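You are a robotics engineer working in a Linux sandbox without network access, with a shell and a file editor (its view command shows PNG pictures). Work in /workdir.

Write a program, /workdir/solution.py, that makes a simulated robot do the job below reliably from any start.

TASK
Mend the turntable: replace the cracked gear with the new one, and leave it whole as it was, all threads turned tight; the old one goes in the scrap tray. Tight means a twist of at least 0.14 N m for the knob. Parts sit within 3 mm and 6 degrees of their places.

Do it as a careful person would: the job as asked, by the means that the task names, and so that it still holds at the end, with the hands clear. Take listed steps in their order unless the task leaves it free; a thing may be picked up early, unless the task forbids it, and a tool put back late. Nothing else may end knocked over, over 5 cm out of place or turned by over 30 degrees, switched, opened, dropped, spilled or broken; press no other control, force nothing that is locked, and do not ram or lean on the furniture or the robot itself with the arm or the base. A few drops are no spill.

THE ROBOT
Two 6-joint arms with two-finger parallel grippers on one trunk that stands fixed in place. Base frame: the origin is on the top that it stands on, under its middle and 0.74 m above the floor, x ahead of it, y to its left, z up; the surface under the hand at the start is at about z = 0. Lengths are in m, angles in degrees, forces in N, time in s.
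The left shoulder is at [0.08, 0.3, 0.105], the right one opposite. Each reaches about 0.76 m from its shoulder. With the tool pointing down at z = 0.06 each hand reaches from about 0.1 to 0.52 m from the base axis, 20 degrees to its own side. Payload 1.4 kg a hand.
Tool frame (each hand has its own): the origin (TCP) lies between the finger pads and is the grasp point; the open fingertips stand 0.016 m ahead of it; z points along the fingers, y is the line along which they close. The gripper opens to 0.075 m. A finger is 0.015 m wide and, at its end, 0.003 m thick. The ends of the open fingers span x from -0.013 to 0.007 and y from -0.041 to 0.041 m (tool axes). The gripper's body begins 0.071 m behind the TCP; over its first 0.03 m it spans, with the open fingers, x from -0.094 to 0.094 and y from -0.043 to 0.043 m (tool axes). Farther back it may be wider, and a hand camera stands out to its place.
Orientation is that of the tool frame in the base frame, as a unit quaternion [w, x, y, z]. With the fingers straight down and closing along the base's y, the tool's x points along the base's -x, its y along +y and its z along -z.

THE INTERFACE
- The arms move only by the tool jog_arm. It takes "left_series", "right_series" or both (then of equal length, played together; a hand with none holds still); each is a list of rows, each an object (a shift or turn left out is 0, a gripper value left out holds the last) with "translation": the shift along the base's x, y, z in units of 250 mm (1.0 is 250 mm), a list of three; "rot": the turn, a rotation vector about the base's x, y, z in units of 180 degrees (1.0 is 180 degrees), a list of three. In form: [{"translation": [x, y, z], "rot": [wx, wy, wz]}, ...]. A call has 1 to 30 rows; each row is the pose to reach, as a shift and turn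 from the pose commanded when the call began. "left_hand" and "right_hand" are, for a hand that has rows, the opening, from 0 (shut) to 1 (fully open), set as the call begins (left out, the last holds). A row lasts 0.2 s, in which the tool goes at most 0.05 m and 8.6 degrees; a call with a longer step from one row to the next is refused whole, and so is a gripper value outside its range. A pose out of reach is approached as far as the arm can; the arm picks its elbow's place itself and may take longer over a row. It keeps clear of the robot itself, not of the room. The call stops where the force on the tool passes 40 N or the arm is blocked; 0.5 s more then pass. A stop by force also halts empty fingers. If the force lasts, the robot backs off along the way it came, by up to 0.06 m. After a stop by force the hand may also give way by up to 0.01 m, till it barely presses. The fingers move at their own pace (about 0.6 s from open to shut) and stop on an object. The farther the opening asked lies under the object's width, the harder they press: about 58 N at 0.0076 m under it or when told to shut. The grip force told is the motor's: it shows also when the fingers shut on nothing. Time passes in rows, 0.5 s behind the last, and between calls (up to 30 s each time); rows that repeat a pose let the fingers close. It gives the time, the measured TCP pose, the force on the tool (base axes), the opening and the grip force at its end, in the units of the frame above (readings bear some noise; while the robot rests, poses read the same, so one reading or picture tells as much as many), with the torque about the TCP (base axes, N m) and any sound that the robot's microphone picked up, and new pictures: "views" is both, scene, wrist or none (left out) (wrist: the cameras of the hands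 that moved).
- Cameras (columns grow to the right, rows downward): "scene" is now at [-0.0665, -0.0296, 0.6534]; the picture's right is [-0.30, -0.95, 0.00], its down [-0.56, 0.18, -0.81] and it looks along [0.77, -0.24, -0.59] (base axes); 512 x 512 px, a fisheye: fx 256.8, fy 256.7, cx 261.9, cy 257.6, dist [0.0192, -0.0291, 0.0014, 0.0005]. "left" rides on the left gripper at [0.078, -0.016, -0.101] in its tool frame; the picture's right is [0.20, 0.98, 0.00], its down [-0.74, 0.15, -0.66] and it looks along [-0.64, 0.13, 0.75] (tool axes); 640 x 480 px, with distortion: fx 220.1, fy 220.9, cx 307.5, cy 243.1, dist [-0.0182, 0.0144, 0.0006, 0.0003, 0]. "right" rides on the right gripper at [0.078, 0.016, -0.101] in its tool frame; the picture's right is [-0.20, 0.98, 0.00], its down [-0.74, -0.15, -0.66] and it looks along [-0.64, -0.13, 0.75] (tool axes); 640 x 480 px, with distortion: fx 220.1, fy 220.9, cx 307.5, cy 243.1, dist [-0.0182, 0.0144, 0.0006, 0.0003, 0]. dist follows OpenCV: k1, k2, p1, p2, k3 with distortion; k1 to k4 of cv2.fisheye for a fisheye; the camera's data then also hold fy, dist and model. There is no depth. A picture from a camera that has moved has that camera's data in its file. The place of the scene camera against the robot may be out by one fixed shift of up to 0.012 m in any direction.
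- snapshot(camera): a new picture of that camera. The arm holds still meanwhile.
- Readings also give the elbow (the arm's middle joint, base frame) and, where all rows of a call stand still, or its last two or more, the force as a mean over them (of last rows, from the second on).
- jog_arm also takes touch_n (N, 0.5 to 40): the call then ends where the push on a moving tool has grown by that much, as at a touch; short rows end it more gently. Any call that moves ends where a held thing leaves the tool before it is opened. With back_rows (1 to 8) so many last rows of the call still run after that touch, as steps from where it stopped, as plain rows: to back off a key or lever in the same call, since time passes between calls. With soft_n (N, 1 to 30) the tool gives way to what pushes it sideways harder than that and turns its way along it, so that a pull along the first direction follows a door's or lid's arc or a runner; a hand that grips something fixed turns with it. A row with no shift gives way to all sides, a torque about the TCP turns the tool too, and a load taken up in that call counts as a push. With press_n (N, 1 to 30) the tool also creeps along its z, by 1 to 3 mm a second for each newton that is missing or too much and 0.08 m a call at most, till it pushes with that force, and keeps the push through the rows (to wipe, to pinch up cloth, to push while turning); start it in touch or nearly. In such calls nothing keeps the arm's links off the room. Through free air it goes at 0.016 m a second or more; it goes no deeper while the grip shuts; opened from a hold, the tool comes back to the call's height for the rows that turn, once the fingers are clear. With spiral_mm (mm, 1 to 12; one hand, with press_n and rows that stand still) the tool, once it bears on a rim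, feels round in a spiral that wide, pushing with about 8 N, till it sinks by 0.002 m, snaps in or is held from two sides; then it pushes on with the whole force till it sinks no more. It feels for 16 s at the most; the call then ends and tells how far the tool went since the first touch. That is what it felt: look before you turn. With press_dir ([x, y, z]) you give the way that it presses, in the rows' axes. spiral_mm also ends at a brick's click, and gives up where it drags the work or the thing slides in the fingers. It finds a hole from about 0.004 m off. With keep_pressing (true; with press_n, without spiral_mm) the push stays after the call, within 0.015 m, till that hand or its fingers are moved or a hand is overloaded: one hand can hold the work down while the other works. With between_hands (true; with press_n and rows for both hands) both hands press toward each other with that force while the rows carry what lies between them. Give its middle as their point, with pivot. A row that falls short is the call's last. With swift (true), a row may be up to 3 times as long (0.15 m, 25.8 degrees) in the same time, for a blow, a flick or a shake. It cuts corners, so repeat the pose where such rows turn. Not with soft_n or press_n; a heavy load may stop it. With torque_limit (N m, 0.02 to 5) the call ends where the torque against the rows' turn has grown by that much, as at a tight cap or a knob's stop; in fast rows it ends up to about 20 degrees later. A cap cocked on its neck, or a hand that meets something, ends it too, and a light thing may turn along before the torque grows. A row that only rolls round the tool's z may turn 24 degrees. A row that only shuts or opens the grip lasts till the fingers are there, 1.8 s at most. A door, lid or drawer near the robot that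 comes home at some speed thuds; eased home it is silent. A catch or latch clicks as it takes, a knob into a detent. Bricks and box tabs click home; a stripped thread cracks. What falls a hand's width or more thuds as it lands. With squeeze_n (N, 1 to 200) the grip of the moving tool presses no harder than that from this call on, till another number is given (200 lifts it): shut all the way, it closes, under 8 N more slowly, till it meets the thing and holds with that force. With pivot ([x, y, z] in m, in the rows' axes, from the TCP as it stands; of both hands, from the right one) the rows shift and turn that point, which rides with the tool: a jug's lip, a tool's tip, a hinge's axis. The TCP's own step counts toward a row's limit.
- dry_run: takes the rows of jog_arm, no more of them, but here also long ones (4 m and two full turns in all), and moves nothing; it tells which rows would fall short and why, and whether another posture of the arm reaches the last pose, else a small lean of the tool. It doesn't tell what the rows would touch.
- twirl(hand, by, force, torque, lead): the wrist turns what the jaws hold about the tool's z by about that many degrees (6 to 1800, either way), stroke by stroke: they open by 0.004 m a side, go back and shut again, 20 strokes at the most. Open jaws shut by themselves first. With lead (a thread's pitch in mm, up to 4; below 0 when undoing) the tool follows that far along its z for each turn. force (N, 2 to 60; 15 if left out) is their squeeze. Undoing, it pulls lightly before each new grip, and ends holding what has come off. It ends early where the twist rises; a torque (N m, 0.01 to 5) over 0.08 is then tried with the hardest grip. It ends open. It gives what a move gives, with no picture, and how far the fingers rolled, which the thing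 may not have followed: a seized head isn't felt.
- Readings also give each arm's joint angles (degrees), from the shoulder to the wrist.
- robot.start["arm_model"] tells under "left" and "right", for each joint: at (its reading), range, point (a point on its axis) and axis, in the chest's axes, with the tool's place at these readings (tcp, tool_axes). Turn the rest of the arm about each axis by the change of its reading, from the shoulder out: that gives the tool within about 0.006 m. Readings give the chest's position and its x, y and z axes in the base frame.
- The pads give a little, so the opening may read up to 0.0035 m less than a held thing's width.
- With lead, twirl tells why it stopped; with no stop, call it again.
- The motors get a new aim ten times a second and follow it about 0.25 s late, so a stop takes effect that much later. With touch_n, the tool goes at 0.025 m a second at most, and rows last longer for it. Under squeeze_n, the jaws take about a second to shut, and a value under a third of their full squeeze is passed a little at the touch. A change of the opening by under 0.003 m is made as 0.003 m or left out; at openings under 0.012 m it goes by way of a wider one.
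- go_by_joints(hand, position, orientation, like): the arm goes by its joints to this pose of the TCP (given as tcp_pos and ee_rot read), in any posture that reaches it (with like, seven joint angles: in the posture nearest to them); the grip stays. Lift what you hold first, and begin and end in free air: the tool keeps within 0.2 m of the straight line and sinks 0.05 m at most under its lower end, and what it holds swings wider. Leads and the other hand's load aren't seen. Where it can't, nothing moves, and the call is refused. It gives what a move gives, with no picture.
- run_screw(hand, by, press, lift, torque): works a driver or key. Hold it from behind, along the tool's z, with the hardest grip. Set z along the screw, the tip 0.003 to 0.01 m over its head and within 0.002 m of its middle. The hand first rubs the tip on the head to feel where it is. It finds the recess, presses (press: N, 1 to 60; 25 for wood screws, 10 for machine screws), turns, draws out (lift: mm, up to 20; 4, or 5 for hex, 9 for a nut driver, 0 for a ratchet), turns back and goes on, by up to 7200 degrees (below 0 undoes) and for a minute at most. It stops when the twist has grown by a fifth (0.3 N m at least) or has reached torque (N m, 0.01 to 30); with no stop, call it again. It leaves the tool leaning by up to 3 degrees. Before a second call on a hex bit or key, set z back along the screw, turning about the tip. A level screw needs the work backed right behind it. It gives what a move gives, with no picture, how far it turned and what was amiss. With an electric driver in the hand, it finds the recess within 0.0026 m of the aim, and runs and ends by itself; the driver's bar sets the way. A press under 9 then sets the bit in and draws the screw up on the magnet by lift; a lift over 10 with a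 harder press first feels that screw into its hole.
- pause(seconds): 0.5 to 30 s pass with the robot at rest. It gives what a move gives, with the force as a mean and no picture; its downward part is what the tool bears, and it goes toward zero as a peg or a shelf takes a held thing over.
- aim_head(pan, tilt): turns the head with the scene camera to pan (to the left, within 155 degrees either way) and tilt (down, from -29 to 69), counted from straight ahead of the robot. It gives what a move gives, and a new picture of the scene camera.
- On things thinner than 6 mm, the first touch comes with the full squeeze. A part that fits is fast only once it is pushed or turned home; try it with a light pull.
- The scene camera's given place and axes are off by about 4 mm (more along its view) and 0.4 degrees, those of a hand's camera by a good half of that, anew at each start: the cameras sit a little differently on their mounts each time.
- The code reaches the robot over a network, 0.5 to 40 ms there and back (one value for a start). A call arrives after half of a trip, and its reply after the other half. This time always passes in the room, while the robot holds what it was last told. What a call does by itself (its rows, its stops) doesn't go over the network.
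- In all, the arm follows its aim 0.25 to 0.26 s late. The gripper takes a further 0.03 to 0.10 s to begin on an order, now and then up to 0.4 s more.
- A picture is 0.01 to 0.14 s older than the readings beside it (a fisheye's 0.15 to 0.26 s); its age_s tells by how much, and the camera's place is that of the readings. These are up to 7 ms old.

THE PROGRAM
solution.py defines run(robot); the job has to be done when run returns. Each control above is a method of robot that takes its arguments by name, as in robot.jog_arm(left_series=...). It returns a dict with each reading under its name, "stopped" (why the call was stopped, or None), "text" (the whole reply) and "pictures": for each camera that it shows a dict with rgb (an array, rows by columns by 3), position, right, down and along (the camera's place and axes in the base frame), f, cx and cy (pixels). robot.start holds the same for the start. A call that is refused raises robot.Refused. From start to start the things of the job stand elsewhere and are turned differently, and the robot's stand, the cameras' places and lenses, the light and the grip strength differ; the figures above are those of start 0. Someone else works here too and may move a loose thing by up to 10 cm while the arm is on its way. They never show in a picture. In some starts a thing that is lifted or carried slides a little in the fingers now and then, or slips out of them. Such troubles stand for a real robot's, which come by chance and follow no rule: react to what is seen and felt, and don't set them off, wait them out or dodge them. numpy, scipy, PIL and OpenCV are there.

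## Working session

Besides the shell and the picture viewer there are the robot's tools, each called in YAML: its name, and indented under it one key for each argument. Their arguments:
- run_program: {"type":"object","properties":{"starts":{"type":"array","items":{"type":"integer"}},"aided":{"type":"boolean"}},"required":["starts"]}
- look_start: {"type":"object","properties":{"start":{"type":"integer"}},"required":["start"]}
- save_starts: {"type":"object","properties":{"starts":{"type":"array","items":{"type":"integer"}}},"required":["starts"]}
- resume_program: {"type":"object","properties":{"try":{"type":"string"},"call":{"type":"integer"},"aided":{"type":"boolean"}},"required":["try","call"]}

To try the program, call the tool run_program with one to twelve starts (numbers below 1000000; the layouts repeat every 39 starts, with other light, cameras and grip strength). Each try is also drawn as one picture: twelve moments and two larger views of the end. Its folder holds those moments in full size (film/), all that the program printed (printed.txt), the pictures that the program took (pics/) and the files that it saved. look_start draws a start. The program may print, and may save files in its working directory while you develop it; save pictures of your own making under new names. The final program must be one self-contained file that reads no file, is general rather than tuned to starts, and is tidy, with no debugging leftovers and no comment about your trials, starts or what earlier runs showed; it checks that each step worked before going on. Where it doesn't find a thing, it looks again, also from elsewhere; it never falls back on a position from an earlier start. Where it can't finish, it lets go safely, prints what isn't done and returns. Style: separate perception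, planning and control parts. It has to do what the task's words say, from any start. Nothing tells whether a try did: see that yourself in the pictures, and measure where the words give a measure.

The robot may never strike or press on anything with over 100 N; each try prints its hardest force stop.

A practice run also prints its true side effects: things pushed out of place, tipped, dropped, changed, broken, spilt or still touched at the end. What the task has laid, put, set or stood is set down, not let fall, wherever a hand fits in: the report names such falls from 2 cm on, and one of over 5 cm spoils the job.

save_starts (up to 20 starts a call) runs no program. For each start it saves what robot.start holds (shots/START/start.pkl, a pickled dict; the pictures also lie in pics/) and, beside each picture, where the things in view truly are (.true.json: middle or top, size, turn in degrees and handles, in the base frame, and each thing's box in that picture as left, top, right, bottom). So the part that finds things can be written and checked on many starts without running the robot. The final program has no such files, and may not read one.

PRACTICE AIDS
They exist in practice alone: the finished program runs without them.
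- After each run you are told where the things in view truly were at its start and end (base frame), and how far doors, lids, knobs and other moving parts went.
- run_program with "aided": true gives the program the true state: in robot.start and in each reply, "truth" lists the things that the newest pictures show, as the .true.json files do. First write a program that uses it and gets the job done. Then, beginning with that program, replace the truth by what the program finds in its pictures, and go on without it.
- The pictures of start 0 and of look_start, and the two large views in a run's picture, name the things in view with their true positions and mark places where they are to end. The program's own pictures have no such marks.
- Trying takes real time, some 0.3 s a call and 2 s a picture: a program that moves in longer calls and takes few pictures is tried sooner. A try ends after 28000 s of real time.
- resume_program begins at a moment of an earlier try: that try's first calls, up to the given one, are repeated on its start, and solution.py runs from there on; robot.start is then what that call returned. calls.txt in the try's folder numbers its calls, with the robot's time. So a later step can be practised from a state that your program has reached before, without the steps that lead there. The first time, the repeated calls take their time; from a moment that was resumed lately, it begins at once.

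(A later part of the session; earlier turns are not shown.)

```bash
cd /workdir; ls; wc -l src/*.py tools/*; cat src/10_head.py src/20_geom.py src/30_camera.py src/32_pattern.py
```

```text
__pycache__
pics
resume.txt
runs
shots
solution.py
src
start0
tools
view
    45 src/10_head.py
   117 src/20_geom.py
    82 src/30_camera.py
    72 src/32_pattern.py
   153 src/34_find.py
    51 src/40_work.py
    82 src/50_arm.py
   124 src/55_plan.py
   108 src/60_control.py
   151 src/70_handler.py
   224 src/80_task.py
  1233 tools/cal.pkl
    30 tools/cam.py
    42 tools/dev.py
    31 tools/errfit.py
    39 tools/kin.py
     2 tools/mk.sh
    47 tools/off.py
    26 tools/pat.py
    67 tools/plat.py
    18 tools/sheet.py
    13 tools/summary.py
    18 tools/x1.py
    12 tools/x2.py
    88 tools/x3.py
    20 tools/x4.py
    84 tools/x5.py
    24 tools/x6.py
    33 tools/xlib.py
  3036 total
"""Replace the cracked gear of the marker turntable.

Lengths are in metres and angles in degrees. A part's frame lies in the middle of its underside, z up.
"""
from dataclasses import dataclass
from functools import cached_property, lru_cache
from itertools import chain

import cv2
import numpy as np
from scipy import ndimage
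from scipy.optimize import least_squares
from scipy.spatial.transform import Rotation


@dataclass(frozen=True)
class Kind:
    """The measures of a round part."""
    radius: float
    height: float
    face: float       # height of the plane by which the cameras find it
    held: float       # height of the tool's origin when it is gripped
    width: float      # between the fingers
    seat: float       # height of its underside on the turntable


KNOB = Kind(radius=0.015, height=0.021, face=0.0155, held=0.023, width=0.029, seat=0.088)
PLATTER = Kind(radius=0.072, height=0.021, face=0.0055, held=0.025, width=0.040, seat=0.066)
GEAR = Kind(radius=0.028, height=0.020, face=0.010, held=0.028, width=0.022, seat=0.046)

TEETH = 26
TOOTH_PITCH = 360 / TEETH
MARKER_RING, MARKER_SIDE = 0.0484, 0.0237
MARKER_CODES = (
    "01110 10010 10010 11101 10010", "10010 10010 00001 00001 10010",
    "11101 10010 10010 10010 11101", "00001 10010 00001 11101 11101",
    "01110 11101 10010 01110 00001", "10010 11101 00001 10010 00001",
    "11101 11101 10010 00001 00001", "00001 01110 00001 01110 10010")
SPINDLE_TOP, GEAR_TRAIN_TOP = 0.096, 0.056
THREAD_PITCH = 0.001
HOUSING = (0.070, 0.085, 0.036)    # half its length, half its width, its height
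FLANGES = (0.035, 0.105, 0.005)
TRAY = (0.055, 0.050, 0.028)
TRAY_FLOOR = 0.004
FINGERTIP = 0.016


# ---------------------------------------------------------------- geometry

UP = np.array([0.0, 0.0, 1.0])
FINGERS_DOWN = np.diag([-1.0, 1.0, -1.0])


def turn(vector):
    """Rotation matrix of a rotation vector given in degrees."""
    return cv2.Rodrigues(np.radians(np.asarray(vector, float)))[0]


def turn_vector(matrix):
    return np.degrees(Rotation.from_matrix(matrix).as_rotvec())


def wrap(angle, period=360.0):
    return (angle + period / 2) % period - period / 2


def direction(angle):
    """Level unit vectors at these headings."""
    a = np.radians(angle)
    return np.stack([np.cos(a), np.sin(a), 0 * a], -1)


def heading(vector):
    return float(np.degrees(np.arctan2(vector[1], vector[0])))


def at_height(point, z):
    return np.array([point[0], point[1], z], float)


class Pose:
    """A rigid frame: origin p and axes R."""

    def __init__(self, p=(0, 0, 0), R=None):
        self.p = np.array(p, float)
        self.R = np.eye(3) if R is None else np.array(R, float)

    def __matmul__(self, other):
        return Pose(self.p + self.R @ other.p, self.R @ other.R)

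    def inverse(self):
        return Pose(-self.R.T @ self.p, self.R.T)

    def apply(self, points):
        return np.asarray(points, float) @ self.R.T + self.p

    def shifted(self, shift):
        return Pose(self.p + shift, self.R)

    def turned(self, vector):
        return Pose(self.p, turn(vector) @ self.R)

    def towards(self, other, share):
        return Pose(self.p + share * (other.p - self.p),
                    turn(share * turn_vector(other.R @ self.R.T)) @ self.R)

    def angle(self, other):
        return float(np.linalg.norm(turn_vector(other.R @ self.R.T)))

    @property
    def yaw(self):
        return heading([self.R[0, 0] + self.R[1, 1], self.R[1, 0] - self.R[0, 1]])

    @property
    def tilt(self):
        return float(np.degrees(np.arccos(np.clip(self.R[2, 2], -1, 1))))


def level(point, yaw=0.0):
    return Pose(point, turn(UP * yaw))


def fingers_down(point, yaw, lean=0.0):
    """Tool pose with the camera looking along the heading yaw; lean tips the fingers that way."""
    return Pose(point, turn(UP * yaw) @ turn([0, -lean, 0]) @ FINGERS_DOWN)


def tool_yaw(tool):
    return Pose(R=tool.R @ FINGERS_DOWN).yaw


def gap(a, b):
    """Level distance between two points."""
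    return float(np.hypot(a[0] - b[0], a[1] - b[1]))


def plane_grid(frame, half, step):
    """Points of a square grid in the x-y plane of a frame; rows follow x, columns y."""
    n = int(round(half / step))
    x, y = np.mgrid[-n:n + 1, -n:n + 1] * step
    return frame.apply(np.stack([x, y, 0 * x], -1))


def cylinder(radius, *heights):
    """Points round the z axis at these heights."""
    return np.concatenate([direction(np.arange(0, 360, 10)) * radius + UP * z for z in heights])


@dataclass
class Solid:
    """An upright box, or a cylinder where only one half size is given, that reaches from the bench to a top."""
    pose: Pose
    half: tuple
    top: float

    def outside(self, points):
        """How far points lie outside its outline; negative within it."""
        x, y, _ = np.moveaxis((points - self.pose.p) @ turn(UP * self.pose.yaw), -1, 0)
        if len(self.half) == 1:
            return np.hypot(x, y) - self.half[0]
        x, y = np.abs(x) - self.half[0], np.abs(y) - self.half[1]
        return np.hypot(np.maximum(x, 0), np.maximum(y, 0)) + np.minimum(np.maximum(x, y), 0)


# -------------------------------------------------------------- perception

class View:
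    """A picture with its lens and the pose of its camera."""

    def __init__(self, picture):
        self.rgb = np.ascontiguousarray(picture["rgb"], np.uint8)
        self.red = self.rgb[..., 0].astype(np.float32)
        axes = np.array([picture["right"], picture["down"], picture["along"]], float).T
        self.told = Pose(picture["position"], Rotation.from_matrix(axes).as_matrix())
        self.pose = self.told
        self.focal = np.array([picture["f"], picture.get("fy", picture["f"])], float)
        self.centre = np.array([picture["cx"], picture["cy"]], float)
        self.dist = np.array(picture["dist"], float)
        self.fisheye = picture.get("model") == "fisheye"
        self.shown = np.ones_like(self.red)    # zero where the fingers, which mirror the bench, may be

    def project(self, points):
        """Pixels of points in the base frame; what lies behind the lens falls outside the picture."""
        x, y, z = np.moveaxis((np.asarray(points, float) - self.pose.p) @ self.pose.R, -1, 0)
        k = self.dist
        if self.fisheye:
            r = np.maximum(np.hypot(x, y), 1e-12)
            t = np.minimum(np.arctan2(r, z), 1.5)
            gain = t * (1 + k[0] * t ** 2 + k[1] * t ** 4 + k[2] * t ** 6 + k[3] * t ** 8) / r
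            u, v = x * gain, y * gain
        else:
            z = np.maximum(z, 0.3 * np.hypot(x, y) + 1e-9)
            x, y = x / z, y / z
            r2 = x * x + y * y
            gain = 1 + k[0] * r2 + k[1] * r2 ** 2 + k[4] * r2 ** 3
            u = x * gain + 2 * k[2] * x * y + k[3] * (r2 + 2 * x * x)
            v = y * gain + k[2] * (r2 + 2 * y * y) + 2 * k[3] * x * y
        return np.stack([u, v], -1) * self.focal + self.centre

    def rays(self, pixels):
        lens = np.array([[self.focal[0], 0, self.centre[0]], [0, self.focal[1], self.centre[1]], [0, 0, 1]])
        undo = cv2.fisheye.undistortPoints if self.fisheye else cv2.undistortPoints
        flat = undo(np.asarray(pixels, float).reshape(-1, 1, 2), lens, self.dist).reshape(-1, 2)
        rays = np.c_[flat, np.ones(len(flat))] @ self.pose.R.T
        return rays / np.linalg.norm(rays, axis=1, keepdims=True)

    def on_level(self, pixels, z):
        rays = self.rays(pixels)
        return self.pose.p + rays * ((z - self.pose.p[2]) / rays[:, 2])[:, None]

    def sample(self, image, points):
        """Values of an image at the pixels of a two-dimensional array of points."""
        pixels = self.project(points).astype(np.float32)
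        return cv2.remap(image, pixels[..., 0], pixels[..., 1], cv2.INTER_CUBIC)

    @cached_property
    def colours(self):
        """Masks of the colours that matter, judged against the green of the bench to cancel the camera's cast."""
        r, g, b = np.moveaxis(np.log(cv2.GaussianBlur(self.rgb.astype(np.float32), (0, 0), 0.6) + 2), -1, 0)
        red, blue, lit = r - g, b - g, np.maximum(r, g) > np.log(22)
        green = lit & (red < -0.1) & (red > -0.45) & (blue < -0.02) & (blue > -0.35)
        bench = [np.median(c[green]) for c in (red, blue, g)] if green.sum() > 2000 else (-0.23, -0.14, 4.7)
        red, blue, bright = red - bench[0], blue - bench[1], g - bench[2]
        paint = np.clip((0.31 * red - 0.55 * blue) / 0.4, 0, 1.3) * (bright > -0.3)    # the share of yellow line
        bare = np.hypot(red - 0.31 * paint, blue + 0.55 * paint) < 0.115
        masks = {"bench": bare, "white": (np.hypot(red - 0.25, blue - 0.11) < 0.18) & ~bare & (bright > -0.7),
                 "tan": (red > 0.36) & (blue < -0.2) & ~bare, "orange": (red > 0.62) & (blue < -0.35),
                 "red": (red > 0.75) & (blue > -0.35)}
        return {name: (mask & lit).astype(np.float32) for name, mask in masks.items()}

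    def silhouette(self, points):
        """Mask of the pixels that a convex body through these points covers."""
        mask = np.zeros(self.red.shape, np.uint8)
        hull = cv2.convexHull(np.round(self.project(points) * 16).astype(np.int32))
        return cv2.fillConvexPoly(mask, hull, 1, cv2.LINE_8, 4).astype(np.float32)


def peak(scores):
    """Value of the highest score and its offset from the middle of the array, to a part of a cell."""
    i, j = np.unravel_index(np.argmax(scores), scores.shape)
    if not (0 < i < scores.shape[0] - 1 and 0 < j < scores.shape[1] - 1):
        return -1.0, np.zeros(2)
    fine = [0.5 * (a - c) / (a - 2 * b + c - 1e-9) for a, b, c in (scores[i - 1:i + 2, j], scores[i, j - 1:j + 2])]
    return float(scores[i, j]), np.array([i, j]) + fine - (np.array(scores.shape) - 1) / 2


MARKER_BITS = np.array([np.pad(np.pad([[int(bit) for bit in row] for row in code.split()], 1), 1, constant_values=1)
                        for code in MARKER_CODES], float)


def draw_marker(index, x, y):
    row, column = (np.clip(np.floor((a / MARKER_SIDE + 0.5) * 7).astype(int) + 1, 0, 8) for a in (x, y))
    return MARKER_BITS[index][row, column]


def draw_teeth(index, x, y):
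    centre = TOOTH_PATTERN.centres[index]
    x, y = x + centre[0], y + centre[1]
    off_tooth = np.abs(wrap(np.degrees(np.arctan2(y, x)), TOOTH_PITCH)) / TOOTH_PITCH
    return (np.hypot(x, y) < np.interp(off_tooth, [0.10, 0.22, 0.30], [0.0281, 0.0261, 0.0237])) * 1.0


class Pattern:
    """Patches on the flat face of a part, by which its pose is measured.

    Each stage gives the grid step, the search distance, the blur and the least correlation of one round of matching.
    """

    def __init__(self, centres, half, draw, stages, least, tolerance):
        self.centres, self.half, self.draw = centres, half, draw
        self.stages, self.least, self.tolerance = stages, least, tolerance

    @lru_cache(maxsize=None)
    def template(self, index, step, blur):
        n = int(self.half / step)
        x, y = np.mgrid[-4 * n - 2:4 * n + 3, -4 * n - 2:4 * n + 3] * step / 4
        return ndimage.gaussian_filter(self.draw(index, x, y), 4 * blur / step)[2::4, 2::4].astype(np.float32)

    def match(self, view, part, step, search, blur, least):
        """The patches that lie near where this pose puts them, and their pixels."""
        points, pixels = [], []
        for index, centre in enumerate(self.centres):
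            template = self.template(index, step, blur)
            grid = plane_grid(part @ Pose(centre), (len(template) // 2) * step + search, step)
            score, offset = peak(cv2.matchTemplate(view.sample(view.red, grid), template, cv2.TM_CCOEFF_NORMED))
            if score > least:
                points.append(centre)
                pixels.append(view.project(part.apply(centre + np.r_[offset * step, 0])))
        return np.array(points), np.array(pixels)

    def track(self, view, guess, stiffness=0.005):
        """Pose of the part from a close guess, or None; stiffness holds it to the guess's height and tilt."""
        def moved(x):
            return guess @ Pose(x[:3] * 1e-3, turn(x[3:]))

        def misfit(x):
            return np.r_[(view.project(moved(x).apply(points)) - pixels).ravel(), stiffness * x[2:5]]

        x = np.zeros(6)
        for stage in self.stages:
            points, pixels = self.match(view, moved(x), *stage)
            if len(points) < self.least:
                return None
            x = least_squares(misfit, x, loss="soft_l1", f_scale=0.3).x
        errors = np.hypot(*misfit(x)[:-3].reshape(-1, 2).T)
        return moved(x) if np.sum(errors < self.tolerance) >= self.least else None


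MARKER_PATTERN = Pattern(
    direction(45.0 * np.arange(8)) * MARKER_RING + UP * PLATTER.face, MARKER_SIDE / 2 + 0.002, draw_marker,
    ((0.001, 0.012, 0.0012, 0.6), (0.0005, 0.005, 0.0007, 0.75), (0.0004, 0.002, 0.0006, 0.85),
     (0.0004, 0.002, 0.0006, 0.85)), least=4, tolerance=0.4)
TOOTH_PATTERN = Pattern(
    direction(TOOTH_PITCH * np.arange(TEETH)) * 0.0255 + UP * GEAR.face, 0.005, draw_teeth,
    ((0.0004, 0.0024, 0.0006, 0.7), (0.0003, 0.0015, 0.0005, 0.75), (0.0003, 0.0012, 0.0005, 0.75)),
    least=10, tolerance=0.5)
```

```bash
cd /workdir; cat src/34_find.py src/40_work.py src/50_arm.py
```

```text
def face_grid(frame, kind, half, step):
    return plane_grid(frame @ Pose(UP * kind.face), half, step)


@lru_cache(maxsize=None)
def platter_template(yaw, step):
    points = plane_grid(level((0, 0, 0), -yaw), PLATTER.radius + 2 * step, step / 2)
    radius = np.hypot(points[..., 0], points[..., 1])
    picture = np.where(radius < PLATTER.radius, 1.0, 0.3)
    for index, centre in enumerate(MARKER_PATTERN.centres):
        picture *= draw_marker(index, points[..., 0] - centre[0], points[..., 1] - centre[1])
    picture[(radius < 0.028) | (radius > PLATTER.radius + 0.005)] = 0.6
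    return ndimage.gaussian_filter(picture, 1.5)[::2, ::2].astype(np.float32)


def spot_platter(view, frame, search):
    """Score and rough pose of the platter, if it lies in the x-y plane of a frame."""
    step = 0.0024
    image = view.sample(view.red, face_grid(frame, PLATTER, search + PLATTER.radius, step / 2))
    image = np.sqrt(np.maximum(cv2.GaussianBlur(image, (0, 0), 1)[::2, ::2], 0))
    image[::2] += 0.5    # keeps the correlation defined where the picture is blank
    spots = [peak(cv2.matchTemplate(image, platter_template(yaw, step), cv2.TM_CCOEFF_NORMED)) + (yaw,)
             for yaw in range(0, 360, 6)]
    score, offset, yaw = max(spots, key=lambda spot: spot[0])
    return score, frame @ level(np.r_[offset * step, 0], yaw)


def find_platter(view, frames, search):
    for frame in frames:
        platter = MARKER_PATTERN.track(view, frame)
        platter = platter or MARKER_PATTERN.track(view, spot_platter(view, frame, search)[1])
        if platter:
            return platter
    return None


def spot_teeth(view, frame, search, colour):
    """Score and rough pose of a gear of this colour, if it lies in the x-y plane of a frame."""
    step = 0.0006
    x, y, _ = np.moveaxis(plane_grid(Pose(), GEAR.radius + 0.002, step), -1, 0)
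    ring, face = np.exp(-((np.hypot(x, y) - 0.0257) / 0.0018) ** 2), np.hypot(x, y) < 0.022
    grid = face_grid(frame, GEAR, search + GEAR.radius, step)
    image = np.log(np.maximum(view.sample(view.red, grid), 0) + 10)
    detail = image - cv2.GaussianBlur(image, (0, 0), 0.002 / step)
    detail /= np.sqrt(cv2.GaussianBlur(detail ** 2, (0, 0), 0.003 / step) + 0.03 ** 2)
    cosine, sine = (correlate(detail, ring * wave(TEETH * np.arctan2(y, x)) / ring.sum()) for wave in (np.cos, np.sin))
    strength = np.hypot(cosine, sine) * (correlate(view.sample(view.colours[colour], grid), face / face.sum()) > 0.4)
    score, offset = peak(strength)
    best = np.argmax(strength)
    return score, frame @ level(np.r_[offset * step, 0], heading([cosine.flat[best], sine.flat[best]]) / TEETH)


def find_gear(view, frames, search, colour):
    score, guess = max((spot_teeth(view, frame, search, colour) for frame in frames), key=lambda spot: spot[0])
    return TOOTH_PATTERN.track(view, guess, stiffness=0.1) if score > 0.2 else None


def correlate(image, kernel):
    return cv2.matchTemplate(image.astype(np.float32), kernel.astype(np.float32), cv2.TM_CCORR)


def spot_shapes(view, evidence, frame, half, search, step, rim):
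    """Places in the x-y plane of a frame where the evidence fills an outline but not its rim, the best first."""
    points = plane_grid(Pose(), np.linalg.norm(half) + rim, step)
    image = view.sample(evidence, plane_grid(frame, search + np.linalg.norm(half) + rim, step))
    yaws = range(0, 180, 10) if len(half) > 1 else [0]
    scores = []
    for yaw in yaws:
        outside = Solid(level((0, 0, 0), yaw), half, 0).outside(points)
        within, around = outside < 0, (outside > 0.3 * rim) & (outside < rim)
        scores.append(correlate(image, within / within.sum() - around / around.sum()))
    best, turns = np.max(scores, 0), np.argmax(scores, 0)
    cells = np.argwhere((best == ndimage.maximum_filter(best, int(2 * half[0] / step))) & (best > 0.3))
    spots = [(best[i, j], frame @ level(np.r_[([i, j] - (np.array(best.shape) - 1) / 2) * step, 0], yaws[turns[i, j]]))
             for i, j in cells]
    return sorted(spots, key=lambda spot: -spot[0])


def spot_discs(view, frame, search, kind, colour, least):
    """Rough poses of round patches of a part's size and colour, the best first."""
    evidence = view.colours[colour] - 0.5 * view.colours["bench"]
    spots = spot_shapes(view, evidence, frame @ Pose(UP * kind.face), (kind.radius,), search, 0.002, 0.016)
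    return [pose @ Pose(-UP * kind.face) for score, pose in spots if score > least]


def find_knob(view, frames, search):
    """Pose of the knob by the outline of its head, taking it to stand as one of the frames does."""
    step = 0.0005
    head = cylinder(KNOB.radius, 0.011, 0.020)
    fits = []
    for frame in frames:
        for knob in spot_discs(view, frame, search, KNOB, "red", 0.5)[:3]:
            for _ in range(2):
                grid = face_grid(knob, KNOB, 0.034, step)
                seen = view.sample(view.colours["red"], grid) > 0.5
                drawn = view.sample(view.silhouette(knob.apply(head)), grid) > 0.5
                if not (seen.any() and drawn.any()):
                    break
                knob = knob.shifted(grid[seen].mean(0) - grid[drawn].mean(0))
            fits.append(((seen & drawn).sum() / max(1, (seen | drawn).sum()), knob))
    overlap, knob = max(fits, key=lambda fit: fit[0], default=(0, None))
    return knob if overlap > 0.7 else None


def find_tray(view, centre, search, hidden=None):
    """Pose of the scrap tray; hidden holds the points of a part that may hang in front of it."""
    shown = 1 if hidden is None else 1 - view.silhouette(hidden)
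    orange, bench = view.colours["orange"] * shown, view.colours["bench"]
    frame = Pose(at_height(centre, TRAY[2] / 2))
    for score, tray in spot_shapes(view, orange - 0.5 * bench, frame, TRAY[:2], search, 0.003, 0.025)[:1]:
        inside = plane_grid(tray, 0.045, 0.003)
        if score > 0.5 and view.sample(orange, inside).mean() > 0.25 and view.sample(bench, inside).mean() < 0.1:
            return level(at_height(tray.p, 0), tray.yaw)
    return None


def housing_yaw(views, spindle):
    """The turn of the housing about the spindle at which it covers least of what is seen as bench."""
    grids = [plane_grid(Pose(at_height(spindle, z)), 0.12, 0.003) for z in (0, HOUSING[2])]
    bench = np.max([view.sample(view.colours["bench"], grid) for view in views for grid in grids], 0) > 0.5
    return min(range(0, 180, 3), key=lambda yaw: np.clip(
        0.008 - Solid(level(spindle, yaw), HOUSING[:2], 0).outside(grids[0][bench]), 0, None).sum())


@dataclass
class Part:
    """A loose part, with the pose at which it was last seen."""
    name: str
    kind: Kind
    colour: str
    pose: Pose = None

    def solids(self):
        lift = self.pose.p[2] + self.kind.radius * np.sin(np.radians(min(self.pose.tilt, 90)))
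        return [Solid(self.pose, (self.kind.radius,), lift + self.kind.face),
                Solid(self.pose, (self.kind.width / 2,), self.pose.p[2] + self.kind.height)]

    def spot(self, view, centre, search):
        """Rough poses at which a wide view may show it on the bench."""
        if self.kind is not PLATTER:
            return spot_discs(view, Pose(centre), search, self.kind, self.colour, 0.9)
        score, platter = spot_platter(view, Pose(centre), search)
        return [platter] if score > 0.45 else []

    def find(self, view, frames, search):
        """Its pose in a close view, near one of these frames, or None."""
        if self.kind is PLATTER:
            return find_platter(view, frames, search)
        if self.kind is KNOB:
            return find_knob(view, frames, search)
        return find_gear(view, frames, search, self.colour)


class Workplace:
    """What is known of the bench within one arm's reach: where it is bare, and what stands on it."""
    STEP, HALF = 0.004, 0.68

    def __init__(self, foot):
        self.foot = foot
        self.cells = plane_grid(Pose(foot), self.HALF, self.STEP)
        self.explained = np.zeros(self.cells.shape[:2], bool)
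        self.housing = self.tray = None
        self.knob, self.platter = Part("knob", KNOB, "red"), Part("platter", PLATTER, "white")
        self.old_gear, self.new_gear = Part("cracked gear", GEAR, "tan"), Part("new gear", GEAR, "white")

    def learn(self, view):
        bare = (view.sample(view.colours["bench"] * view.shown, self.cells) > 0.7).astype(np.uint8)
        _, patches, sizes, _ = cv2.connectedComponentsWithStats(cv2.morphologyEx(bare, cv2.MORPH_OPEN, np.ones((3, 3))))
        self.explained |= (patches > 0) & (sizes[patches, cv2.CC_STAT_AREA] > 150)

    def solids(self, without=None):
        """The known things, apart from one part."""
        found = [Solid(Pose(), (0.06,), 0.6)]    # the column that carries the head
        if self.housing:
            found += [Solid(self.housing, FLANGES[:2], FLANGES[2]), Solid(self.housing, HOUSING[:2], HOUSING[2]),
                      Solid(self.housing, (0.07,), GEAR_TRAIN_TOP), Solid(self.housing, (0.005,), SPINDLE_TOP)]
        if self.tray:
            found.append(Solid(self.tray, TRAY[:2], TRAY[2]))
        for part in (self.knob, self.platter, self.old_gear, self.new_gear):
            if part.pose and part is not without:
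                found += part.solids()
        return found

    def heights(self, without=None, reserved=()):
        """A height for each cell. What was never seen bare and is no known thing is taken to rise steeply."""
        for solid in self.solids():
            self.explained |= solid.outside(self.cells) < 0.01
        depth = ndimage.distance_transform_edt(ndimage.binary_opening(~self.explained)) * self.STEP
        heights = np.where(depth > 0, np.minimum(0.02 + 3 * depth, 0.3), 0)
        for solid in self.solids(without) + list(reserved):
            heights = np.maximum(heights, solid.top * (solid.outside(self.cells) < 0))
        return heights

    def lookup(self, grid, points):
        index = np.round((points[:, :2] - self.foot[:2] + self.HALF) / self.STEP).astype(int)
        return grid[tuple(np.clip(index, 0, len(grid) - 1).T)]

    def resting_frames(self, part):
        """Frames near a part's last pose on each of the surfaces that it may have come to lie on."""
        levels = [0.0, HOUSING[2], PLATTER.seat + PLATTER.face] if gap(part.pose.p, self.housing.p) < 0.2 else [0.0]
        return [part.pose] + [level(at_height(part.pose.p, z), part.pose.yaw) for z in levels
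                              if abs(z - part.pose.p[2]) > 0.008 or part.pose.tilt > 3]


# ---------------------------------------------------------------- planning

JOINTS = [0, 1, 3, 4, 5, 6]


class ArmModel:
    """Kinematics of one arm, with the errors of its joint readings and of its camera mount."""

    def __init__(self, start, side):
        model = start["arm_model"][side]
        chest = Pose(start["chest position"], np.array(start["chest axes"]).T)
        self.home = np.array(model["at"])[JOINTS]
        self.limits = np.array(model["range"])[JOINTS]
        self.points = chest.apply(np.array(model["point"])[JOINTS])
        axes = np.array(model["axis"])[JOINTS] @ chest.R.T
        self.axes = axes / np.linalg.norm(axes, axis=1, keepdims=True)
        self.home_tool = chest @ Pose(model["tcp"], Rotation.from_matrix(np.array(model["tool_axes"]).T).as_matrix())
        self.foot = at_height(self.points[0], 0)
        self.told_mount = self.home_tool.inverse() @ View(start["pictures"][side]).told
        self.offsets = np.zeros(6)
        self.mount_error = Pose()

    @property
    def mount(self):
        return self.told_mount @ self.mount_error

    def links(self, joints):
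        frames = [Pose()]
        for point, axis, angle in zip(self.points, self.axes, joints - self.home):
            R = turn(axis * angle)
            frames.append(frames[-1] @ Pose(point - R @ point, R))
        return frames

    def forward(self, joints):
        return self.links(joints)[-1] @ self.home_tool

    def error(self, joints):
        """The motion that takes a pose of the hand as it is read to where it truly is."""
        return self.links(joints + self.offsets)[-1] @ self.links(joints)[-1].inverse()

    def solve(self, tool):
        """Joint readings that truly bring the tool to a pose, and how far they stay inside their ranges."""
        azimuth = heading(tool.p - self.foot)
        joints = self.home.copy()
        joints[0] += (azimuth - heading(self.home_tool.p - self.foot)) * self.axes[0, 2]
        joints[1:4] = 10, 105, 65
        joints[5] += wrap(tool_yaw(tool) - azimuth) * self.axes[5, 2]
        for _ in range(25):
            frames = self.links(joints + self.offsets)
            now = frames[-1] @ self.home_tool
            miss = np.r_[tool.p - now.p, np.radians(turn_vector(tool.R @ now.R.T))]
            if np.abs(miss).max() < 1e-5:
                return joints, np.minimum(joints - self.limits[:, 0], self.limits[:, 1] - joints).min()
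            axes = np.array([frame.R @ axis for frame, axis in zip(frames, self.axes)])
            arms = now.p - np.array([frame.apply(point) for frame, point in zip(frames, self.points)])
            step = np.degrees(np.linalg.lstsq(np.c_[np.cross(axes, arms), axes].T, miss, rcond=1e-4)[0])
            joints += step * min(1.0, 25 / np.abs(step).max())
        return joints, -90.0

    def as_read(self, tool):
        """The pose that is read when the tool truly stands at this one."""
        joints, slack = self.solve(tool)
        return self.forward(joints) if slack > -90 else tool

    def calibrate(self, sightings, platter):
        """Fit the errors, and the place of the level platter, to its poses as the camera saw them."""
        def apply(x):
            self.offsets = x[:6]
            self.mount_error = Pose(x[6:9] * 1e-3, turn(x[9:12]))
            return level(platter.p + np.r_[x[12:14], 0] * 1e-3, platter.yaw + x[14])

        def misfit(x):
            frame = apply(x)
            rows = [x[:12] / [0.7, 1, 1, 1.5, 3, 3, 3, 3, 3, 0.25, 0.25, 0.25]]
            for joints, told, seen in sightings:
                modelled, measured = self.error(joints) @ told @ self.mount_error, frame @ seen.inverse()
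                rows += [(modelled.p - measured.p) / 0.0004, turn_vector(modelled.R @ measured.R.T) / 0.12]
            return np.concatenate(rows)

        return apply(least_squares(misfit, np.zeros(15), loss="soft_l1", f_scale=2.5).x)
```

```bash
cd /workdir; cat src/55_plan.py src/60_control.py
```

```text
def finger_outline(opening):
    """Points on the edges of the fingers, in the tool's frame."""
    rise = np.arange(0, 0.085, 0.006)
    return np.concatenate([np.c_[x, side * (opening / 2 + outer * (0.003 + 0.2 * rise)), FINGERTIP - rise]
                           for x in (np.maximum(-0.013 - 1.2 * rise, -0.094), 0.007 + 0.28 * rise)
                           for side in (-1, 1) for outer in (0, 1)])


def hand_outline(opening):
    """Points on the underside of the fingers, the gripper's body and its camera."""
    body = np.mgrid[-0.094:0.03:7j, -0.06:0.06:7j, -0.065:-0.065:1j].reshape(3, -1).T
    camera = np.mgrid[0.03:0.11:5j, -0.05:0.05:5j, -0.08:-0.08:1j].reshape(3, -1).T
    return np.r_[finger_outline(opening), body, camera]


def part_outline(kind):
    return np.concatenate([cylinder(radius, 0) for radius in np.arange(kind.radius, 0, -0.012)])


def grip_pose(kind, lean=0.0):
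    """The tool's pose in the frame of a part that it grips, leaning about the fingertips."""
    tips = kind.held - FINGERTIP + 0.01 * abs(np.sin(np.radians(lean)))
    return fingers_down(UP * tips, 0, lean) @ Pose(-UP * FINGERTIP)


class Planner:
    """Chooses postures, routes and parking places that keep the hand and its load clear."""
    CRUISE, MARGIN = 0.045, 0.012
    POSTURES = [(roll, 0) for roll in range(-105, 106, 15)] + [(0, -15), (0, 15), (0, 30)]

    def __init__(self, model, work):
        self.model, self.work = model, work

    def azimuth(self, point):
        return heading(point - self.model.foot)

    def chart(self, without, spread):
        return ndimage.maximum_filter(self.work.heights(without), 2 * int(round(spread / self.work.STEP)) + 1)

    def depths(self, chart, tool, outline):
        """How deep each point of an outline lies in what the chart shows."""
        points = tool.apply(outline)
        return self.work.lookup(chart, points) - points[:, 2]

    def floor(self, load):
        """The chart for travel: everything with a margin, and over any loose thing that may have been moved."""
        return np.maximum(self.chart(load, 0.008) + self.MARGIN, self.CRUISE)

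    def rank(self, stances, outline, part):
        """The stances (cost, tool pose) that the arm can reach from above, the one with most room first."""
        near, wide = self.chart(part, 0.004), self.chart(part, 0.02)
        ranked = []
        for cost, tool in stances:
            if min(self.model.solve(tool.shifted(UP * rise))[1] for rise in (0, self.CRUISE)) > 2:
                cost += np.clip(self.depths(near, tool, outline), 0, None).sum() / 0.003
                cost += np.clip(self.depths(wide, tool, outline), 0, None).sum() / 0.1
                ranked.append((cost, tool))
        return [tool for _, tool in sorted(ranked, key=lambda entry: entry[0])]

    def grasps(self, part, outline, roll_cost):
        stances = []
        for roll, lean in self.POSTURES:
            yaw = self.azimuth(part.pose.p) + roll
            frame = part.pose @ level((0, 0, 0), yaw - part.pose.yaw)
            if part.pose.tilt < 3:
                frame = level(part.pose.p, yaw)
            stances.append((roll_cost(yaw, roll) + abs(lean) / 5, frame @ grip_pose(part.kind, lean)))
        return self.rank(stances, outline, part)

    def set_downs(self, part, grip, outline, point, may_lean):
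        """Tool poses that stand a held part on a point; where it may lean, on the edge of its underside."""
        rest = grip.inverse()
        rest = level((0, 0, 0), -tool_yaw(rest)) @ rest
        stances = []
        for roll, lean in self.POSTURES:
            if may_lean or not lean:
                edge = part.kind.radius * abs(np.sin(np.radians(lean)))
                frame = level(point + UP * edge, self.azimuth(point) + roll) @ Pose(R=turn([0, -lean, 0]))
                stances.append((abs(roll) / 45 + abs(lean) / 5, frame @ rest))
        return self.rank(stances, outline, part)

    def parking(self, part, reserved=()):
        """Bare places for a part at an easy reach, the roomiest and nearest to the turntable first."""
        cells = self.work.cells
        room = ndimage.distance_transform_edt(self.work.heights(part, reserved) <= 0) * self.work.STEP
        room -= part.kind.radius
        reach, way = (np.linalg.norm((cells - point)[..., :2], axis=-1) for point in (self.model.foot, self.work.housing.p))
        merit = 4 * np.minimum(room, 0.035) + np.minimum(room, 0.07) - 0.3 * way
        merit -= 3 * np.maximum(np.abs(reach - 0.28) - 0.09, 0)
        usable = (room > 0.008) & (reach > 0.13) & (reach < 0.45) & (cells[..., 0] > self.model.foot[0])
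        places = []
        for point in cells[usable][np.argsort(-merit[usable])]:
            if all(gap(point, other) > 0.04 for other in places):
                places.append(point)
            if len(places) == 6:
                break
        return places

    def over(self, tool, outline, load, least):
        """The pose straight above this one from which the hand can travel."""
        return tool.shifted(UP * max(least, self.depths(self.floor(load), tool, outline).max()))

    def route(self, start, goal, outline, load):
        """Poses that sweep round the arm's foot to the goal, as low as the things on the way allow."""
        ends = []
        for pose in (start, goal):
            azimuth, yaw = self.azimuth(pose.p), tool_yaw(pose)
            ends.append((np.array([gap(pose.p, self.model.foot), azimuth, wrap(yaw - azimuth)]),
                         Pose(R=turn(-UP * yaw) @ pose.R)))
        (first, first_lean), (last, last_lean) = ends
        count = int(max(gap(start.p, goal.p) / 0.006, abs(last[2] - first[2]) / 3)) + 2
        poses = []
        for share in np.linspace(0, 1, count):
            reach, azimuth, roll = first + share * (last - first)
            poses.append(level(self.model.foot + direction(azimuth) * reach, azimuth + roll)
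                         @ first_lean.towards(last_lean, share))
        floor = self.floor(load)
        heights = np.array([max(self.depths(floor, pose, outline).max(), min(start.p[2], goal.p[2])) for pose in poses])
        heights[0], heights[-1] = max(heights[0], start.p[2]), max(heights[-1], goal.p[2])
        heights = (heights - 0.006 * np.abs(np.arange(count) - np.arange(count)[:, None])).max(1)
        poses = [pose.shifted(UP * z) for pose, z in zip(poses, heights)]
        return poses[:-1:2] + [poses[-1], goal]


# ----------------------------------------------------------------- control

class Setback(Exception):
    """A step went wrong and is worth another try."""


class Hand:
    """Moves one hand by true poses and takes its pictures."""
    FULL_OPENING = 0.075

    def __init__(self, robot, side):
        self.robot, self.side = robot, side
        self.model = ArmModel(robot.start, side)
        self.reply = robot.start
        self.aim = self.read
        self.opening = self.width

    @property
    def joints(self):
        return np.array(self.reply[self.side + "_joint angles"])[JOINTS]

    @property
    def read(self):
        w, x, y, z = self.reply[self.side + "_ee_rot"]
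        return Pose(self.reply[self.side + "_tcp_pos"], Rotation.from_quat([x, y, z, w]).as_matrix())

    @property
    def tool(self):
        return self.model.error(self.joints) @ self.read

    @property
    def width(self):
        return self.reply[self.side + "_width"]

    @property
    def twist(self):
        """The torque on the tool about the vertical."""
        return self.reply[self.side + "_moment"][2]

    def look(self):
        view = View(self.robot.snapshot(camera=self.side)["pictures"][self.side])
        view.pose = self.model.error(self.joints) @ view.told @ self.model.mount_error
        view.shown -= view.silhouette(self.tool.apply(finger_outline(self.width + 0.012)))
        return view

    def series(self, poses):
        return {self.side + "_series": [{"translation": ((pose.p - self.aim.p) / 0.25).tolist(),
                                         "rot": (turn_vector(pose.R @ self.aim.R.T) / 180).tolist()} for pose in poses]}

    def jog(self, poses, opening=None, **options):
        """Play rows through these poses, given as the arm reads them. Tells whether they ran to their end."""
        if opening is not None:
            self.opening = opening
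            options[self.side + "_hand"] = opening / self.FULL_OPENING
        self.reply = self.robot.jog_arm(**self.series(poses), **options)
        done = not self.reply["stopped"] and not any("out of reach" in key for key in self.reply)
        self.aim = poses[-1] if done else self.read
        return done

    def can_follow(self, path):
        """Whether the arm can take these poses without meeting its limits or the robot itself."""
        poses = [self.model.as_read(pose) for pose in path[::-(len(path) // 12 + 1)][::-1]]
        return not any("fall short" in key for key in self.robot.dry_run(**self.series(poses)))

    def follow(self, path, pace=0.025, turning=7.5, **options):
        """Go through true poses at so many metres and degrees a row, and come to rest."""
        poses = [self.aim] + [self.model.as_read(pose) for pose in path]
        rows = np.r_[0, np.cumsum([max(np.linalg.norm(b.p - a.p) / pace, a.angle(b) / turning, 1e-6)
                                   for a, b in zip(poses, poses[1:])])]
        marks = np.interp(np.linspace(0, rows[-1], int(rows[-1]) + 2)[1:], rows, np.arange(len(poses)))
        poses += poses[-1:]
        poses = [poses[int(mark)].towards(poses[int(mark) + 1], mark % 1) for mark in marks] + poses[-1:]
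        return all(self.jog(poses[i:i + 30], **options) for i in range(0, len(poses), 30))

    def glide(self, path, **options):
        """Follow a path through free air, and learn by how much the arm trails its aim."""
        if not self.follow(path, **options):
            raise Setback("the arm was stopped on its way")
        self.aim = self.aim.towards(self.read, 0.3)

    def nudge(self, shift, rotation=(0, 0, 0), pace=0.004, **options):
        """Go on from the present aim, whatever the arm trails it by."""
        goal = self.aim.shifted(shift).turned(rotation)
        count = int(max(np.linalg.norm(shift) / pace, np.linalg.norm(rotation) / 3)) + 1
        return self.jog([self.aim.towards(goal, (i + 1) / count) for i in range(count)] + [goal], **options)

    def correct(self, goal, **options):
        """Take up what the tool's reading still lacks of a true pose."""
        return self.nudge(goal.p - self.tool.p, turn_vector(goal.R @ self.tool.R.T), **options)

    def creep(self, goal, tolerance):
        """Come down on a pose in short steps, so that the joints' friction stays on one side."""
        for rise in (0.008, 0.004, 0.0015, 0.0, 0.0, 0.0, 0.0):
            if rise == 0 and gap(self.tool.p, goal.p) < tolerance and abs(self.tool.p[2] - goal.p[2]) < 0.001:
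                break
            if rise == 0 or self.tool.p[2] > goal.p[2] + rise + 0.002:
                if not self.correct(goal.shifted(UP * rise), pace=0.008):
                    raise Setback("the hand was stopped as it came down")
        self.aim = self.read

    def lower(self, z, force=9):
        """Go straight down to a height or a touch; tells whether it was a touch."""
        return not self.nudge(UP * (z - self.tool.p[2]), touch_n=force)

    def set_fingers(self, opening, **options):
        self.jog([self.aim], opening, **options)
```

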